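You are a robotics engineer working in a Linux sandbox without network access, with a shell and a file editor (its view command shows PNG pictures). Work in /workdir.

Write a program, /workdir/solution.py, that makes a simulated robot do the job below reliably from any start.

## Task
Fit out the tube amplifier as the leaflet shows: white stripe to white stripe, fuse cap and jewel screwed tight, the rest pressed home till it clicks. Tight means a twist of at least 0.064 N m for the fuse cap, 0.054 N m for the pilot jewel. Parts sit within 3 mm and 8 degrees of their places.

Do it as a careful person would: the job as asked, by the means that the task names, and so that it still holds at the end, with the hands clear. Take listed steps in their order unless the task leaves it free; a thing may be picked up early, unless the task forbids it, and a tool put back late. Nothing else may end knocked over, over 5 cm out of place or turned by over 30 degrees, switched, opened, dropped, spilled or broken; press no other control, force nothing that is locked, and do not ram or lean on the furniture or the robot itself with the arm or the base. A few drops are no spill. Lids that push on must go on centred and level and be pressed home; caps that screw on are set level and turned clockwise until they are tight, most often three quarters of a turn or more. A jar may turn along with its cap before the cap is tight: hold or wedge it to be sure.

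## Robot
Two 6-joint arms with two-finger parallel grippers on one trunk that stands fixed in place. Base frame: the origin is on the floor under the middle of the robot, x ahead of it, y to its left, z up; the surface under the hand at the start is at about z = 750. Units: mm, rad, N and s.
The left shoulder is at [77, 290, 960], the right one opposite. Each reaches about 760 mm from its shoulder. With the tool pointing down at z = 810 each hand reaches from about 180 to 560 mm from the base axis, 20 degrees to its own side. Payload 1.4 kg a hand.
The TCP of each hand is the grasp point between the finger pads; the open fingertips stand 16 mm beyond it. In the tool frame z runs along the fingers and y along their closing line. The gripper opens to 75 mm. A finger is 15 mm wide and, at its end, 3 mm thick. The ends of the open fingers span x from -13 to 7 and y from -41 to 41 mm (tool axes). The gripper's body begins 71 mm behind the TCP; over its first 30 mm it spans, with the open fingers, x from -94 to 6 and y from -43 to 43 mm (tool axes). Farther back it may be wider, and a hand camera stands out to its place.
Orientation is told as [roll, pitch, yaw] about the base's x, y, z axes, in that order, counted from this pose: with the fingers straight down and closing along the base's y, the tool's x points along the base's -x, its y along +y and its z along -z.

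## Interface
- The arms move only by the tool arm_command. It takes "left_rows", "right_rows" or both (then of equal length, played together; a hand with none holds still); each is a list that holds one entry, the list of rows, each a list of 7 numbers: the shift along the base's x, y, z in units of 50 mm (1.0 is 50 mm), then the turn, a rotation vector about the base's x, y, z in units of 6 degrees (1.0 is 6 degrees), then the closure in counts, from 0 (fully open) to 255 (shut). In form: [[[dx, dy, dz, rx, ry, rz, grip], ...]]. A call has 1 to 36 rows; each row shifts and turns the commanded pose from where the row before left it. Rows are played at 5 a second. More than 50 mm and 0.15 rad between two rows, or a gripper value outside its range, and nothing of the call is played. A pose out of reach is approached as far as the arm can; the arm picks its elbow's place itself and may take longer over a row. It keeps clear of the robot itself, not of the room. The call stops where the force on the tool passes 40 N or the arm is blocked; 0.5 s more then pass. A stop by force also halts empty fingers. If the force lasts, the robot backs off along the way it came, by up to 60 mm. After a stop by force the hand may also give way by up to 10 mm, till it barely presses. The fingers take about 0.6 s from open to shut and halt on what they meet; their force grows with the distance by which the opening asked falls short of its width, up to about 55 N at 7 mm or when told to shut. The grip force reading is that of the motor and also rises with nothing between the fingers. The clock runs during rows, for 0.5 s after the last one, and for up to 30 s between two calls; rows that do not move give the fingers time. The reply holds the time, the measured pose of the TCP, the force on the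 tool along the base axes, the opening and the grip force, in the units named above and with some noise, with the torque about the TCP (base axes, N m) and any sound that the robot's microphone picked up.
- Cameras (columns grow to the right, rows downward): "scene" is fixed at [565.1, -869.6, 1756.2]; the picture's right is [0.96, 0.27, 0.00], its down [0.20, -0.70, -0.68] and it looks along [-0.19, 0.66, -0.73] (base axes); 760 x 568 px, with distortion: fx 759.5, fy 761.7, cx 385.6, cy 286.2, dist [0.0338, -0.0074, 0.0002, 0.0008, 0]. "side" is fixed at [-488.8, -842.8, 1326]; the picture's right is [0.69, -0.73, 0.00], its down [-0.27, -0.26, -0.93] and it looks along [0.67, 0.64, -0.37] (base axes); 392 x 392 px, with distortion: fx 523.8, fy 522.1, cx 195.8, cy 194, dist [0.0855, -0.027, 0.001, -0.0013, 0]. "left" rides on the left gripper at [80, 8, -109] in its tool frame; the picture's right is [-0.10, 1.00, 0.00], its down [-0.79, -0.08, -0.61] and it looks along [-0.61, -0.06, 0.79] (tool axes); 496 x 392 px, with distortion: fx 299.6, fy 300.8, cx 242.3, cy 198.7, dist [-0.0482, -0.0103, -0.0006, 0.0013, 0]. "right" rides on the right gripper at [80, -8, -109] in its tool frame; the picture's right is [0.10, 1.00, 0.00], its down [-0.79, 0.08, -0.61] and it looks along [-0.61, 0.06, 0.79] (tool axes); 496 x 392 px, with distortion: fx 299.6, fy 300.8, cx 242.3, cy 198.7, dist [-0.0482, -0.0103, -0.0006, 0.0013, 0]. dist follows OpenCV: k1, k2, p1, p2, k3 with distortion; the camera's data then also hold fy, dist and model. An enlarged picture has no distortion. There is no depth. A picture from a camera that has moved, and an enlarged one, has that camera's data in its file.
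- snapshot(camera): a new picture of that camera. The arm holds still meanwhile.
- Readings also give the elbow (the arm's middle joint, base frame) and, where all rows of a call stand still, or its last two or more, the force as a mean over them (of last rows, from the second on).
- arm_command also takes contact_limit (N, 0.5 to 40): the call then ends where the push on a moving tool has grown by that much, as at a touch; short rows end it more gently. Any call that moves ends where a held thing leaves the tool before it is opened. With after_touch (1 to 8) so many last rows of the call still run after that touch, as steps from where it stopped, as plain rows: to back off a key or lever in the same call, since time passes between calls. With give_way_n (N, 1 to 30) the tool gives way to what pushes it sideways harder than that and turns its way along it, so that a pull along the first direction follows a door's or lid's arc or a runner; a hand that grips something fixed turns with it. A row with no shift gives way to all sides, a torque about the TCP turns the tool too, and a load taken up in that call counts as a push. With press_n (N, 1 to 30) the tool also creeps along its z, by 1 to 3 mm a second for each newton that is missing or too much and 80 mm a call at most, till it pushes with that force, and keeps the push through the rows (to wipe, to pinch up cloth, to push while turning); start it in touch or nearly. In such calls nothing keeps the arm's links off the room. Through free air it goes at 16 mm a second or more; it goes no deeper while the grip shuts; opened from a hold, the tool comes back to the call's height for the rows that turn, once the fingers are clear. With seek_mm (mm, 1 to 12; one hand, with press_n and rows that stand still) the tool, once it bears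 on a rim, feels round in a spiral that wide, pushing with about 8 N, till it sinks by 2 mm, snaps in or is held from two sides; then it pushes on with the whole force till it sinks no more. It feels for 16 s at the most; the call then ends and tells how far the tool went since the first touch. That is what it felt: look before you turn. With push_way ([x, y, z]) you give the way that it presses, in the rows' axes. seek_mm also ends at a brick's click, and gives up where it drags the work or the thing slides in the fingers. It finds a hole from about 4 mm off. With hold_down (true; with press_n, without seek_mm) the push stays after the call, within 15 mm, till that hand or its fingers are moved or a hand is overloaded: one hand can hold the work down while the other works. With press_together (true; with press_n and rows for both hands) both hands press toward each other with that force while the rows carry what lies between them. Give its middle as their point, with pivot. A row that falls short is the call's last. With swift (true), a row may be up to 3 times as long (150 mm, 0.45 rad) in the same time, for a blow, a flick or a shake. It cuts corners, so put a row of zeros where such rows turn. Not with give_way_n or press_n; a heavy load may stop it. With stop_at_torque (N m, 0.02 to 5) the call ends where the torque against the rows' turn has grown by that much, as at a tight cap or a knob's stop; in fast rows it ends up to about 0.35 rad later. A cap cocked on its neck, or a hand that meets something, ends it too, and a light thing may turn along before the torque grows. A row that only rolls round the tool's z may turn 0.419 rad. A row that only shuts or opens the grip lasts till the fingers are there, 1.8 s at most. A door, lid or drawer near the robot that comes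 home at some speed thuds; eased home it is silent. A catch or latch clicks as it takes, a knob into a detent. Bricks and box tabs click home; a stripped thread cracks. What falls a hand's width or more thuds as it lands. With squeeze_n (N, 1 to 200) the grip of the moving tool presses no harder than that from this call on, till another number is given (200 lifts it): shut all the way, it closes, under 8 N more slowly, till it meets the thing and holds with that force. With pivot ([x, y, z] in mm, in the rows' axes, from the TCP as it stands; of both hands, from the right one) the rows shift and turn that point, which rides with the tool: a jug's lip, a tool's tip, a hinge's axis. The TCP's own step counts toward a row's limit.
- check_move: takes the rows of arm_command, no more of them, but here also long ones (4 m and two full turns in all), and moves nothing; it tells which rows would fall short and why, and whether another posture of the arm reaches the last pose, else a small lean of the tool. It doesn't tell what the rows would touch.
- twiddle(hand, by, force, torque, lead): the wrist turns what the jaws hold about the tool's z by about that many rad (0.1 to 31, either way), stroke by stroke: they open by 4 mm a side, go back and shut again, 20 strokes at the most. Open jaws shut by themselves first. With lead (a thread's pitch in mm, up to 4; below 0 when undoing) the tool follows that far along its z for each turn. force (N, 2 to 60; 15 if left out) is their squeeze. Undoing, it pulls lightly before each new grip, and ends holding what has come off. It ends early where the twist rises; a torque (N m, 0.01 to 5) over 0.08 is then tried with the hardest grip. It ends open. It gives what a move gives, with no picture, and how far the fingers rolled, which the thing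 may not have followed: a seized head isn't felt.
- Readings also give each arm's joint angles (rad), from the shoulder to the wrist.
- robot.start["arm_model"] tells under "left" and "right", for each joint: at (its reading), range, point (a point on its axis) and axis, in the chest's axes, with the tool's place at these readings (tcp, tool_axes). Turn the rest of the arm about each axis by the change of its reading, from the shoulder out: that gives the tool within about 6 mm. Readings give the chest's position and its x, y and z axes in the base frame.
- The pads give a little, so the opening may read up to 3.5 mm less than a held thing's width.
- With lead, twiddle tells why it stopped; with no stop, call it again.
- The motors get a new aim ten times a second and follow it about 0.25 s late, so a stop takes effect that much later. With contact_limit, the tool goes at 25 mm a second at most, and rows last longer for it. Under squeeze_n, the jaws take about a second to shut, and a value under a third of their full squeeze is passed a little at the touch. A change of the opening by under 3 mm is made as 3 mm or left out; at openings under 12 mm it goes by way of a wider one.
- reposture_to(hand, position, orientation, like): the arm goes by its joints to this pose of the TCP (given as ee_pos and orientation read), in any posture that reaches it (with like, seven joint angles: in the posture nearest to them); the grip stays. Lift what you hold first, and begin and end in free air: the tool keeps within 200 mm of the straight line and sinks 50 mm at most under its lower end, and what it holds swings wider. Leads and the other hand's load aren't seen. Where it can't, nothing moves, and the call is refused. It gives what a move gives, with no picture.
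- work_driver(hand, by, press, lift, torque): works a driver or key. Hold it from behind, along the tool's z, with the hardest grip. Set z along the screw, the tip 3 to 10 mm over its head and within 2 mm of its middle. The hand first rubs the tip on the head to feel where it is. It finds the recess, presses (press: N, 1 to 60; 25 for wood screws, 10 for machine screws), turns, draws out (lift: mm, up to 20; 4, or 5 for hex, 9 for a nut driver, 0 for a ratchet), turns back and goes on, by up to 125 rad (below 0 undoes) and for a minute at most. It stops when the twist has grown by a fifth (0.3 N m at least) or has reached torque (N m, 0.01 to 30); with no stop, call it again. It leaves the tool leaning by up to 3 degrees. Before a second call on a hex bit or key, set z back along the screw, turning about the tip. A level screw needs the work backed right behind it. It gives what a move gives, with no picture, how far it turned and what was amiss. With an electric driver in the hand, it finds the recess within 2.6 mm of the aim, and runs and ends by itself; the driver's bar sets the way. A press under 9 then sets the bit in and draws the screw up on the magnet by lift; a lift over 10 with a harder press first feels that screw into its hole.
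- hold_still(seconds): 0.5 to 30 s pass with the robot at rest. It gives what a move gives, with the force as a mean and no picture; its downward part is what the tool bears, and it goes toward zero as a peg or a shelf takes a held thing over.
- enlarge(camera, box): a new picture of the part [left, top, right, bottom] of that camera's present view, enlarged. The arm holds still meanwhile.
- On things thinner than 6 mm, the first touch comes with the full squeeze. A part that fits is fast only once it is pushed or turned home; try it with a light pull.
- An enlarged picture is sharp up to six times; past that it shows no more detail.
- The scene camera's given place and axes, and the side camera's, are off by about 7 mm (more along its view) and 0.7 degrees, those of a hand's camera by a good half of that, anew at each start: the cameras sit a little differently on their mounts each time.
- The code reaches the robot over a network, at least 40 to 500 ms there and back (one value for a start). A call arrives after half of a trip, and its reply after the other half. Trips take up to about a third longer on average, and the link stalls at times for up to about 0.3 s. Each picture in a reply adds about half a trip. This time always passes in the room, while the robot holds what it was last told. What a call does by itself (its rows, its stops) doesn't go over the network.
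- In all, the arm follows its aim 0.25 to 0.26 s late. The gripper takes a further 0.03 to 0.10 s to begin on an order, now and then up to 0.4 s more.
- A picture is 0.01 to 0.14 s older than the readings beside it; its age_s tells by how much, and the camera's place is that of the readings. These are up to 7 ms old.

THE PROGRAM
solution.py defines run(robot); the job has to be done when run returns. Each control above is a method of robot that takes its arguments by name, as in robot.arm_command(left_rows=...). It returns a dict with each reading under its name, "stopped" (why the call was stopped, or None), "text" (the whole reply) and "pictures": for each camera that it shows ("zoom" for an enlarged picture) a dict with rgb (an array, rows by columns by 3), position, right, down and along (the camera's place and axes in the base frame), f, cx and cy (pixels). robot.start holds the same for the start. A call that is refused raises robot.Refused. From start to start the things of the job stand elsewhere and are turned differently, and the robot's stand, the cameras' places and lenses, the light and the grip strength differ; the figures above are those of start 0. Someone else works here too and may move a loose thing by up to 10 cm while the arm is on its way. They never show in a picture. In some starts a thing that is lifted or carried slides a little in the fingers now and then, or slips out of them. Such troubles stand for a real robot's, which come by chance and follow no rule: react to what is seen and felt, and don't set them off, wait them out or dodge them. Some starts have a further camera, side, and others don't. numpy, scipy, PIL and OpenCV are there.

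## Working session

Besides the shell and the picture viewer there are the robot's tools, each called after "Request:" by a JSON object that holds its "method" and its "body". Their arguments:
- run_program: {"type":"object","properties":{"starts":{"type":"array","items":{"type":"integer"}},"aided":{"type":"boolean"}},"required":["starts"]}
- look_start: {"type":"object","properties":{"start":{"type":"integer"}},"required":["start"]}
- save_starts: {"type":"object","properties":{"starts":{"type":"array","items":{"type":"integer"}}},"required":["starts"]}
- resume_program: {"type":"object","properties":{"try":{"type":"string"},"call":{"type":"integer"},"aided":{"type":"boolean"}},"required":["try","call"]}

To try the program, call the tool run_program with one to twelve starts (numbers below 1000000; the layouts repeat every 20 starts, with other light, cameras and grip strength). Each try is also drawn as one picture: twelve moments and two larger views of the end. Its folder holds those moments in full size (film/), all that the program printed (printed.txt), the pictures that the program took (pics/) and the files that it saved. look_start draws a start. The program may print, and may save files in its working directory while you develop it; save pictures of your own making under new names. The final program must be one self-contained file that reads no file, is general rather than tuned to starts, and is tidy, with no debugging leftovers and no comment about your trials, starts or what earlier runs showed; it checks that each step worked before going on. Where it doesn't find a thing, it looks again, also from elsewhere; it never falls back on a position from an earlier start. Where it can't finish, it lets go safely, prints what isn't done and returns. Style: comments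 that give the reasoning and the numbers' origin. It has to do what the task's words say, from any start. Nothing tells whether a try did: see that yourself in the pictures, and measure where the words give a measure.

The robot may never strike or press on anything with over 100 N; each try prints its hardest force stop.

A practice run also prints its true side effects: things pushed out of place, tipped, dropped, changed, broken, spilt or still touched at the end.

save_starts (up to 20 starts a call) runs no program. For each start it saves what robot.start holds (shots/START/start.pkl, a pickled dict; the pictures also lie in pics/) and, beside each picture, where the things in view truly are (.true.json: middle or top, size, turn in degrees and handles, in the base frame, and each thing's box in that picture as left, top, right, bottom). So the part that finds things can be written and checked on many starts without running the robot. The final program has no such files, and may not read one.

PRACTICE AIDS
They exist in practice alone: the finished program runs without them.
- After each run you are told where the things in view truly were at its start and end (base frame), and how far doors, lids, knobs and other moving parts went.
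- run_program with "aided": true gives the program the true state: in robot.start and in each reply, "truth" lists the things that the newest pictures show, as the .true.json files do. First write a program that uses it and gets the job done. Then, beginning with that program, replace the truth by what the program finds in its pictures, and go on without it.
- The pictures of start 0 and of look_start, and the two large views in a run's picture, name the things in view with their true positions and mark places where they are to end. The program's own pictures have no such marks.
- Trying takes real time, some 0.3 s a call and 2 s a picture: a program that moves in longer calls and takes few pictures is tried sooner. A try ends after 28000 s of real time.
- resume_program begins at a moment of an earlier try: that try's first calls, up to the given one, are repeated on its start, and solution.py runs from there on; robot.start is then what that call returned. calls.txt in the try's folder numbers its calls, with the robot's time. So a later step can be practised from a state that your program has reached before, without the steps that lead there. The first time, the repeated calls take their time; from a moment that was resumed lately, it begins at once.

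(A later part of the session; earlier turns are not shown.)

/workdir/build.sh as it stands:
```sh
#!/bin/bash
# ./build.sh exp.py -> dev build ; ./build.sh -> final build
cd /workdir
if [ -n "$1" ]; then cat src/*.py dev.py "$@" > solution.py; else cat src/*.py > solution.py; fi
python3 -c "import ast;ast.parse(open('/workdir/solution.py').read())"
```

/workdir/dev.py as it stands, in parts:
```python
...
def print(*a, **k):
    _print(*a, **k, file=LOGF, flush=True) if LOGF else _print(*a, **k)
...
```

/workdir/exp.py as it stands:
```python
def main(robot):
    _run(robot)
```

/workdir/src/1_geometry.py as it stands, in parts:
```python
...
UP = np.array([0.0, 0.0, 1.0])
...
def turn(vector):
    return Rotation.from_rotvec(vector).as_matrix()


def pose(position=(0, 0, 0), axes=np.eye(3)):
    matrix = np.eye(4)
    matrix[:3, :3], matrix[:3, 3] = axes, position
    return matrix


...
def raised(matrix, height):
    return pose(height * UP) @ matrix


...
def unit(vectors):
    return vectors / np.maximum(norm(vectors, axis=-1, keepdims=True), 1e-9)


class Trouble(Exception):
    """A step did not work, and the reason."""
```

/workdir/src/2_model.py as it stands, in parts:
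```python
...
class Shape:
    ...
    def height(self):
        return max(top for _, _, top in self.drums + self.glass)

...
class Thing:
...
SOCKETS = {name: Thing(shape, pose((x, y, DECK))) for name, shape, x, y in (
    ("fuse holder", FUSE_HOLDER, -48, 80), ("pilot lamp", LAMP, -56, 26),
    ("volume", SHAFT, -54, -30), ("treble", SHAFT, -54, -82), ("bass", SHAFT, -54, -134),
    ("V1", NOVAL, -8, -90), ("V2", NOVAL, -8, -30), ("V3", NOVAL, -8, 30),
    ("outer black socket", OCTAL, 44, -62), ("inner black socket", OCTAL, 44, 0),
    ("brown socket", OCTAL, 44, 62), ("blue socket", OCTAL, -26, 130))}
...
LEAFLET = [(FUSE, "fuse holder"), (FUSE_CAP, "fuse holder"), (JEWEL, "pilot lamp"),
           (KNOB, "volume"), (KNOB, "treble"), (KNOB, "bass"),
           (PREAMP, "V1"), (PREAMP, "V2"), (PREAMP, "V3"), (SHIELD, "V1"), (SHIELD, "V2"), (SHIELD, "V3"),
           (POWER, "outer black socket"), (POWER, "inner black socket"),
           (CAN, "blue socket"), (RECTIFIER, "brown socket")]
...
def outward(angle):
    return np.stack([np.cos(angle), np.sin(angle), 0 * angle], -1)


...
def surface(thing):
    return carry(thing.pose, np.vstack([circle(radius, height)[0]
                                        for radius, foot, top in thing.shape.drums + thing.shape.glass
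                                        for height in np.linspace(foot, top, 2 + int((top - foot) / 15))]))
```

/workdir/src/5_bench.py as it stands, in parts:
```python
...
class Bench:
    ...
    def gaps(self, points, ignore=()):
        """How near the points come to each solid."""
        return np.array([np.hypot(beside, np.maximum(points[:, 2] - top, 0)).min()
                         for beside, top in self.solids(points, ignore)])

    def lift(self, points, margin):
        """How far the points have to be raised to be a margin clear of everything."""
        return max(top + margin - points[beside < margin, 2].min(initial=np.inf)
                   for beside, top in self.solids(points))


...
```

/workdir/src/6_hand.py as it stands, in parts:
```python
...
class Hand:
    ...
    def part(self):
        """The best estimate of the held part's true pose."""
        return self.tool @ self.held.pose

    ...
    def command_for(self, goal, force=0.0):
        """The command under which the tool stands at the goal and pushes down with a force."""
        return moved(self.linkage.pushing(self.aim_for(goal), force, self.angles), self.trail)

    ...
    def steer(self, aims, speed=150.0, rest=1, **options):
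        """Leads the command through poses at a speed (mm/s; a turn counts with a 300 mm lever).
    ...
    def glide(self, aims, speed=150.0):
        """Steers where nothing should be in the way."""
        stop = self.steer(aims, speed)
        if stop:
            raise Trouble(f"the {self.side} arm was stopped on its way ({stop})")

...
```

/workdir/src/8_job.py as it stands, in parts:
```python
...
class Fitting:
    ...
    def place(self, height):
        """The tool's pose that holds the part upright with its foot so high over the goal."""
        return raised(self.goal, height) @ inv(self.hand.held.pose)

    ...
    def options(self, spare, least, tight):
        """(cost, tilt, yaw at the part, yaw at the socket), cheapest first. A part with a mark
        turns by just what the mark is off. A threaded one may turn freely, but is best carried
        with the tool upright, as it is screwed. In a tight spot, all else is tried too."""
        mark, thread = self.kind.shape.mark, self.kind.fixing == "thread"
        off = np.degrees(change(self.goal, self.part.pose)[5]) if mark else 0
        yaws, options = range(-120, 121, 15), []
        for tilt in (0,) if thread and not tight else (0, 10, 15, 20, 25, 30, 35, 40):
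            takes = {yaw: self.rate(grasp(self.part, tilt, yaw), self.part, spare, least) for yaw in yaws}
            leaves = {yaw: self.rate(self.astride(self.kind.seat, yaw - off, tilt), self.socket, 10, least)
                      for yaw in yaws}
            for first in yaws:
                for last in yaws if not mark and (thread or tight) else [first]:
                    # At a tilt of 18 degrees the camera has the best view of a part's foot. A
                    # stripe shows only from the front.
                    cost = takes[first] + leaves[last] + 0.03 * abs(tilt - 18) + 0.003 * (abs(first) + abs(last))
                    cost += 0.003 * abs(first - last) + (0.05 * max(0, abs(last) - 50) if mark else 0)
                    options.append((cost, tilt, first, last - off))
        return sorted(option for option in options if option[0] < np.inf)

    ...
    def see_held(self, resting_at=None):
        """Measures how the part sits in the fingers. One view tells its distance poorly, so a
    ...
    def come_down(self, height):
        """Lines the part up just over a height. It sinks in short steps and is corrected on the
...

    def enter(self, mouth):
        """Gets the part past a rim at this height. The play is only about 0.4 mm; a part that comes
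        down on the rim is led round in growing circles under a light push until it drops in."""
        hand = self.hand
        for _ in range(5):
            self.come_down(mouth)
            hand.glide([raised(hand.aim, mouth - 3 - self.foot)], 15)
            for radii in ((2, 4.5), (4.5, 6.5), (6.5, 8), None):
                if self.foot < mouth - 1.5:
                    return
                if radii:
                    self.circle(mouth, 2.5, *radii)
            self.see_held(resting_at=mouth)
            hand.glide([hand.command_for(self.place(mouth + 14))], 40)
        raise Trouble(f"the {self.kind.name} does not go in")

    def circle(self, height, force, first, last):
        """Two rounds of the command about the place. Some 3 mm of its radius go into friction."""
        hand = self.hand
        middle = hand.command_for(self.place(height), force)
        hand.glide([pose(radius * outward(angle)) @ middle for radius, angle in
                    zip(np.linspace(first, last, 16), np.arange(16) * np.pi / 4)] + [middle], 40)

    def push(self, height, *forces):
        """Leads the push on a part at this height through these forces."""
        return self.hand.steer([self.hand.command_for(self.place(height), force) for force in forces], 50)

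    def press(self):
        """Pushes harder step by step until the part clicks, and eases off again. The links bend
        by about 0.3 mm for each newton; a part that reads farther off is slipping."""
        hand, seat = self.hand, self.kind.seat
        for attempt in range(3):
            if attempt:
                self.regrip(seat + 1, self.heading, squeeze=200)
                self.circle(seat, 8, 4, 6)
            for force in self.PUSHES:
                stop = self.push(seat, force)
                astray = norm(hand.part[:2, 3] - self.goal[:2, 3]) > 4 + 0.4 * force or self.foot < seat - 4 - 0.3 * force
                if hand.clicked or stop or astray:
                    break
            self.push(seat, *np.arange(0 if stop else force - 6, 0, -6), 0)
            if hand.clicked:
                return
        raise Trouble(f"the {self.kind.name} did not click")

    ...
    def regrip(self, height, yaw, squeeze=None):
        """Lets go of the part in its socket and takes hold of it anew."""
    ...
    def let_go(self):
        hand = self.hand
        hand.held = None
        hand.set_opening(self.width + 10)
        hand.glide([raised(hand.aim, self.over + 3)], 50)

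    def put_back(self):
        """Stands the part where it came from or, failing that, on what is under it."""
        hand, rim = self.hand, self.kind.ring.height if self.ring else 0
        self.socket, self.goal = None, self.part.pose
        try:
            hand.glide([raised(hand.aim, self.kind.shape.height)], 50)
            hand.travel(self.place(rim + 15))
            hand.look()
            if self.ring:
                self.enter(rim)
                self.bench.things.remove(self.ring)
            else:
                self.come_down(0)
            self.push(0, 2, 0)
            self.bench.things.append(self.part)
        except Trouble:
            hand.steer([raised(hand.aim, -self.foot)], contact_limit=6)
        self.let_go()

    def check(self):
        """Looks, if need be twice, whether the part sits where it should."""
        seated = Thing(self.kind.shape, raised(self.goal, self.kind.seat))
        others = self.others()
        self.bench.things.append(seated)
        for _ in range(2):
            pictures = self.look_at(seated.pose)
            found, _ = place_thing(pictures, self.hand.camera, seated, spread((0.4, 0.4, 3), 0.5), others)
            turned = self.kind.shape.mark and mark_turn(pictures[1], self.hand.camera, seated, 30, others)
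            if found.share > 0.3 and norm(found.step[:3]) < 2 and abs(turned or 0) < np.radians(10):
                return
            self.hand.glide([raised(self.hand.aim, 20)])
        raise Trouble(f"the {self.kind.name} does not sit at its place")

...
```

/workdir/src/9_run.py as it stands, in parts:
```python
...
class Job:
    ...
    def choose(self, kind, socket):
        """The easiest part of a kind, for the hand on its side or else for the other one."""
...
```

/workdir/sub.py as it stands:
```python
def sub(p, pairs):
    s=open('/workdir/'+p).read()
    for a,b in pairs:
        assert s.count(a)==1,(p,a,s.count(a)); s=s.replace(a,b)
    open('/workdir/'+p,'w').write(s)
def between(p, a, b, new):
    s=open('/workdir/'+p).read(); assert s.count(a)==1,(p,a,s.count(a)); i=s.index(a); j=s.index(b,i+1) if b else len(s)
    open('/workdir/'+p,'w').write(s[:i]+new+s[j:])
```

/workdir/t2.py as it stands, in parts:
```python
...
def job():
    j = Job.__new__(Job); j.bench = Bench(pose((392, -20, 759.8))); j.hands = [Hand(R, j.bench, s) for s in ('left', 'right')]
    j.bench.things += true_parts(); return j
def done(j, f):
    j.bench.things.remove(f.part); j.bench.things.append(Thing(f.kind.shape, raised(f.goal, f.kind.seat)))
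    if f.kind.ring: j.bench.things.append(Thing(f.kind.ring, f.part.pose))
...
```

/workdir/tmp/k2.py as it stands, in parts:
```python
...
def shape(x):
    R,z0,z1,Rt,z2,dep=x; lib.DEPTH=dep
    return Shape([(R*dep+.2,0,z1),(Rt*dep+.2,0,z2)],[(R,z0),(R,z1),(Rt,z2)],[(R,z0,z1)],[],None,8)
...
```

```bash
cd /workdir && grep -H TROUBLE runs/01[3456]_*/dev.txt | cut -c1-150; cat sub.py t2.py; ls runs/015_start50
```

```text
runs/013_start25/dev.txt:TROUBLE the jewel does not get tight
runs/013_start26/dev.txt:TROUBLE the shield did not click
runs/013_start28/dev.txt:TROUBLE the rectifier did not click
runs/013_start29/dev.txt:TROUBLE the shield did not click
runs/015_start46/dev.txt:TROUBLE no fuse is in sight and within reach
runs/015_start46/dev.txt:TROUBLE the fuse is no longer where it stood
runs/015_start46/dev.txt:TROUBLE the fuse is no longer where it stood
runs/015_start46/dev.txt:TROUBLE the left arm was stopped on its way (stopped in row 4 (left hand): the held thing left the tool; the commanded pose i
runs/015_start47/dev.txt:TROUBLE the knob is no longer where it stood
runs/015_start49/dev.txt:TROUBLE the power tube is no longer where it stood
runs/015_start49/dev.txt:TROUBLE no power tube is in sight and within reach
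runs/015_start49/dev.txt:TROUBLE no power tube is in sight and within reach
runs/015_start50/dev.txt:TROUBLE the jewel is no longer where it stood
runs/015_start50/dev.txt:TROUBLE no jewel is in sight and within reach
runs/015_start50/dev.txt:TROUBLE no jewel is in sight and within reach
def sub(p, pairs):
    s=open('/workdir/'+p).read()
    for a,b in pairs:
        assert s.count(a)==1,(p,a,s.count(a)); s=s.replace(a,b)
    open('/workdir/'+p,'w').write(s)
def between(p, a, b, new):
    s=open('/workdir/'+p).read(); assert s.count(a)==1,(p,a,s.count(a)); i=s.index(a); j=s.index(b,i+1) if b else len(s)
    open('/workdir/'+p,'w').write(s[:i]+new+s[j:])
from sv import *
import pickle, time
st = pickle.load(open('shots/0/start.pkl', 'rb'))
class R: start = st
def job():
    j = Job.__new__(Job); j.bench = Bench(pose((392, -20, 759.8))); j.hands = [Hand(R, j.bench, s) for s in ('left', 'right')]
    j.bench.things += true_parts(); return j
def done(j, f):
    j.bench.things.remove(f.part); j.bench.things.append(Thing(f.kind.shape, raised(f.goal, f.kind.seat)))
    if f.kind.ring: j.bench.things.append(Thing(f.kind.ring, f.part.pose))
if __name__ == '__main__':
  j = job()
  for kind, name in LEAFLET:
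    t = time.time(); f = j.choose(kind, SOCKETS[name]); t = time.time() - t
    g = lambda tool, th, sp: round(np.sort(j.bench.gaps(carry(tool, gripper(f.width + sp)), [th]))[0], 1)
    L = f.astride(kind.seat, f.yaw + np.degrees(f.swing))
    print(kind.name, name, f.hand.side, f.part.pose[:2, 3], f.tilt, f.yaw, round(np.degrees(f.swing)), f.spare, 'cost', round(f.plan(), 2), 'gaps', g(f.grip, f.part, f.spare), g(L, f.socket, 10), round(t, 1), 's')
    done(j, f)
calls.txt
dev.txt
film
film.png
log.pkl
ov001_find_chassis-locate_chassis.jpg
ov002_find_chassis-locate_chassis.jpg
ov003_find_chassis-locate_chassis.jpg
ov004_find_chassis-locate_chassis.jpg
ov005_find_chassis-locate_chassis.jpg
ov006_find_chassis-locate_chassis.jpg
ov007_find_chassis-locate_chassis.jpg
ov008_find_chassis-locate_chassis.jpg
ov009_find_chassis-locate_chassis.jpg
ov010_find_chassis-locate_chassis.jpg
ov011_find_chassis-locate_chassis.jpg
ov012_find_chassis-locate_chassis.jpg
ov013_find_chassis-locate_chassis.jpg
ov014_find_chassis-locate_chassis.jpg
ov015_find_chassis-locate_chassis.jpg
ov016_find_chassis-locate_chassis.jpg
ov017_calibrate-run.jpg
ov018_place_camera-look.jpg
ov019_calibrate-run.jpg
ov020_place_camera-look.jpg
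ov021_place_camera-look.jpg
ov022_place_camera-look.jpg
ov023_place_camera-look.jpg
ov024_place_camera-look.jpg
ov025_place_camera-look.jpg
ov026_place_camera-look.jpg
ov027_place_thing-see_standing.jpg
ov028_place_camera-look.jpg
ov029_place_thing-see_standing.jpg
ov030_place_camera-look.jpg
ov031_place_thing-see_standing.jpg
ov032_place_camera-look.jpg
ov033_place_camera-look.jpg
ov034_place_thing-see_held.jpg
ov035_place_thing-see_held.jpg
ov036_place_camera-look.jpg
ov037_place_thing-see_held.jpg
ov038_place_thing-see_held.jpg
ov039_place_camera-look.jpg
ov040_place_thing-check.jpg
ov041_place_camera-look.jpg
ov042_place_camera-look.jpg
ov043_place_thing-see_standing.jpg
ov044_place_camera-look.jpg
ov045_place_thing-see_standing.jpg
ov046_place_camera-look.jpg
ov047_place_thing-see_standing.jpg
ov048_place_camera-look.jpg
ov049_place_camera-look.jpg
ov050_place_thing-see_held.jpg
ov051_place_thing-see_held.jpg
ov052_place_camera-look.jpg
ov053_place_thing-see_held.jpg
ov054_place_thing-see_held.jpg
ov055_place_camera-look.jpg
ov056_place_thing-see_held.jpg
ov057_place_thing-see_held.jpg
ov058_place_camera-look.jpg
ov059_place_thing-see_held.jpg
ov060_place_thing-see_held.jpg
ov061_place_camera-look.jpg
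ov062_place_thing-see_held.jpg
ov063_place_thing-see_held.jpg
ov064_place_camera-look.jpg
ov065_place_thing-see_held.jpg
ov066_place_thing-see_held.jpg
ov067_place_camera-look.jpg
ov068_place_thing-see_held.jpg
ov069_place_thing-see_held.jpg
ov070_place_camera-look.jpg
ov071_place_camera-look.jpg
ov072_place_thing-check.jpg
ov073_place_camera-look.jpg
ov074_place_camera-look.jpg
ov075_place_thing-see_standing.jpg
ov076_place_camera-look.jpg
ov077_place_camera-look.jpg
ov078_place_camera-look.jpg
ov079_place_camera-look.jpg
ov080_place_camera-look.jpg
ov081_place_camera-look.jpg
ov082_place_camera-look.jpg
ov083_place_camera-look.jpg
pics
printed.txt
solution.py
views227.pkl
views243.pkl
views37.pkl
```

```bash
cd /workdir && grep -h SURVEY runs/016_*/dev.txt; python3 - <<'EOF'
from sub import *
between('src/8_job.py', '    def enter(self, mouth):', '    def push(self', '''    def enter(self, mouth):
        """Gets the part past a rim at this height. The play is only about 0.4 mm, less than the
        arm can aim to, so the part mostly lands on the rim first."""
        hand = self.hand
        for _ in range(6):
            self.come_down(mouth)
            hand.glide([raised(hand.aim, mouth - 3 - self.foot)], 15)
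            if self.feel(mouth):
                return
            self.see_held(resting_at=mouth)
            hand.glide([hand.command_for(self.place(mouth + 14))], 40)
        raise Trouble(f"the {self.kind.name} does not go in")

    def feel(self, mouth):
        """Draws the part to and fro over the rim, and tells whether it dropped in. Each stroke
        leads from where it is through the next spot of a spiral about its place. The wrist is
        so soft that the part sticks even under a push of 1.5 N: the command has to reach beyond
        the spot, and that reach is adapted so that the part passes the spot by 1.5 mm."""
        hand, reach, bias, way = self.hand, 3.0, np.zeros(3), np.zeros(3)
        for stroke in range(14):
            if self.foot < mouth - 1.5:
                break
            spot = 0.3 * np.sqrt(stroke) * outward(2.4 * stroke)     # the golden angle fills a disc evenly
            miss = (self.goal[:3, 3] + spot - hand.part[:3, 3]) * (1, 1, 0)
            reach = np.clip(reach + 0.7 * (1.5 + miss @ way), 2, 10)
            way, bias = unit(miss), bias + 0.3 * miss
            hand.glide([pose(spot + bias + reach * way) @ hand.command_for(self.place(mouth), 1.5)], 20)
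        return self.foot < mouth - 1.5

''')
sub('src/8_job.py', [('''            if attempt:
                self.regrip(seat + 1, self.heading, squeeze=200)
                self.circle(seat, 8, 4, 6)
''', '''            if attempt:                          # a harder grip, and a wiggle in case it is jammed
                self.regrip(seat + 1, self.heading, squeeze=200)
                middle = hand.command_for(self.place(seat), 8)
                hand.glide([pose(5 * way) @ middle for way in outward(np.arange(16) * np.pi / 4)], 40)
'''),
('''        hand.glide([raised(hand.aim, self.over + 3)], 50)
''', '''        hand.steer([raised(hand.aim, self.over + 3)], 50)
'''),
('''            hand.glide([raised(hand.aim, self.kind.shape.height)], 50)
''', ''),
('''            hand.steer([raised(hand.aim, -self.foot)], contact_limit=6)
''', '''            drop = self.bench.lift(surface(Thing(self.kind.shape, hand.part)), 0.5)
            hand.steer([raised(hand.aim, drop - 3)], 40)
'''),
('''            self.hand.glide([raised(self.hand.aim, 20)])
''', '''            self.hand.steer([raised(self.hand.aim, 20)])
'''),
('cost += 0.003 * abs(first - last) + ', 'cost += 0.03 * abs(first - last) + '),
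])
EOF
./build.sh exp.py; python3 t2.py
```

```text
SURVEY 16 of 16 [0.2, 0.2, 0.2, 0.1, 0.2, 0.3, 0.2, 0.2, 0.2, 0.1, 0.2, 0.3, 0.1, 0.5, 0.4, 0.3]
SURVEY 16 of 16 [0.4, 0.2, 0.7, 0.3, 0.5, 0.5, 0.9, 0.6, 0.2, 0.9, 0.9, 0.3, 0.2, 0.4, 0.5, 0.4]
SURVEY 16 of 16 [0.3, 0.3, 0.3, 0.2, 0.2, 0.3, 0.3, 0.1, 0.4, 0.8, 0.3, 0.3, 0.3, 0.3, 0.5, 0.5]
SURVEY 16 of 16 [0.3, 0.3, 0.1, 0.2, 0.2, 0.3, 0.1, 0.2, 0.2, 0.2, 0.1, 0.3, 0.3, 0.4, 0.5, 0.1]
fuse fuse holder left [ -4. 215.] 30 0 0 14 cost 0.44 gaps 15.2 25.3 1.1 s
fuse cap fuse holder left [-64. 215.] 0 60 0 14 cost 2.08 gaps 7.0 14.1 0.2 s
jewel pilot lamp left [-64. 277.] 0 -45 0 14 cost 6.17 gaps 4.0 4.2 0.2 s
knob volume right [ -64. -339.] 20 0 0 14 cost 3.98 gaps 4.0 6.4 3.8 s
knob treble right [ -64. -277.] 20 0 0 14 cost 4.01 gaps 4.0 6.4 2.6 s
knob bass right [ -64. -215.] 20 15 0 14 cost 4.12 gaps 4.0 6.4 1.3 s
preamp tube V1 right [   0. -339.] 20 -15 0 14 cost 0.26 gaps 20.9 14.1 4.0 s
preamp tube V2 right [   0. -277.] 20 0 0 14 cost 0.07 gaps 25.2 25.2 2.6 s
preamp tube V3 right [   0. -215.] 20 0 0 14 cost 0.08 gaps 21.0 25.2 1.3 s
shield V1 right [  64. -339.] 20 0 0 14 cost 0.97 gaps 18.6 9.3 4.0 s
shield V2 right [  64. -277.] 20 0 0 14 cost 0.85 gaps 18.6 9.3 2.6 s
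shield V3 right [  64. -215.] 20 15 0 14 cost 1.04 gaps 17.8 9.3 1.3 s
power tube outer black socket left [ 62. 339.] 25 -45 0 14 cost 0.69 gaps 16.2 17.2 3.0 s
power tube inner black socket left [ 62. 277.] 20 -15 0 14 cost 0.55 gaps 10.1 18.3 1.4 s
filter can blue socket left [ -4. 339.] 20 0 0 14 cost 0.07 gaps 50.0 21.9 1.5 s
rectifier brown socket left [ 62. 215.] 20 -30 0 14 cost 1.35 gaps 14.8 7.3 1.4 s
```

```bash
cd /workdir && cat > mc.py <<'EOF'
from t2 import *
import sys, copy
rng = np.random.default_rng(int(sys.argv[1])); N = int(sys.argv[2])
j = job()
for kind, name in LEAFLET:
    f = j.choose(kind, SOCKETS[name]); part = f.part; home = part.pose.copy(); res = []
    if not kind.ring and name in ('fuse holder', 'pilot lamp', 'volume', 'bass', 'V1', 'V3'):
        keep = j.bench.things
        while len(res) < N:
            r, a = rng.uniform(30, 100), rng.uniform(0, 6.3); p = home[:3, 3] + r * outward(np.array(a))
            if abs(p[0]) > 104 - kind.shape.radius or abs(p[1]) > 374 - kind.shape.radius: continue
            part.pose = pose(p, turn(np.radians(rng.uniform(-20, 20)) * UP))
            g = j.bench.gaps(p[None] + 1 * UP, [part])[2:].min() - kind.shape.radius
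            if g < 6: continue
            j.bench.things = [t for t in keep if t.kind is not kind or t is part] + [Thing(t.shape, t.pose) for t in keep if t.kind is kind and t is not part]
            try: o = j.choose(kind, SOCKETS[name]); res.append((p[:2].round(), round(g), o.tilt, o.yaw, round(np.degrees(o.swing)), o.spare))
            except Trouble: res.append((p[:2].round(), round(g), None))
            j.bench.things = keep
        part.pose = home
        print(kind.name, name, 'fail', sum(r[2] is None for r in res), 'tight', sum(r[-1] == 8 for r in res), 'of', N, [(list(r[0].astype(int).tolist()), r[1]) for r in res if r[2] is None], flush=True)
    done(j, f)
EOF
(timeout 550 python3 mc.py 1 25 > tmp/mc1.txt &) ; timeout 550 python3 mc.py 2 25 > tmp/mc2.txt; sleep 15; cat tmp/mc1.txt tmp/mc2.txt
```

```text
fuse cap fuse holder fail 0 tight 1 of 25 []
jewel pilot lamp fail 1 tight 4 of 25 [([19, 308], 12)]
knob volume fail 0 tight 1 of 25 []
knob bass fail 1 tight 1 of 25 [([27, -189], 8)]
shield V1 fail 0 tight 0 of 25 []
shield V3 fail 0 tight 0 of 25 []
fuse cap fuse holder fail 1 tight 2 of 25 [([22, 196], 10)]
jewel pilot lamp fail 0 tight 4 of 25 []
knob volume fail 0 tight 1 of 25 []
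knob bass fail 1 tight 2 of 25 [([33, -235], 11)]
shield V1 fail 0 tight 0 of 25 []
shield V3 fail 0 tight 0 of 25 []
```

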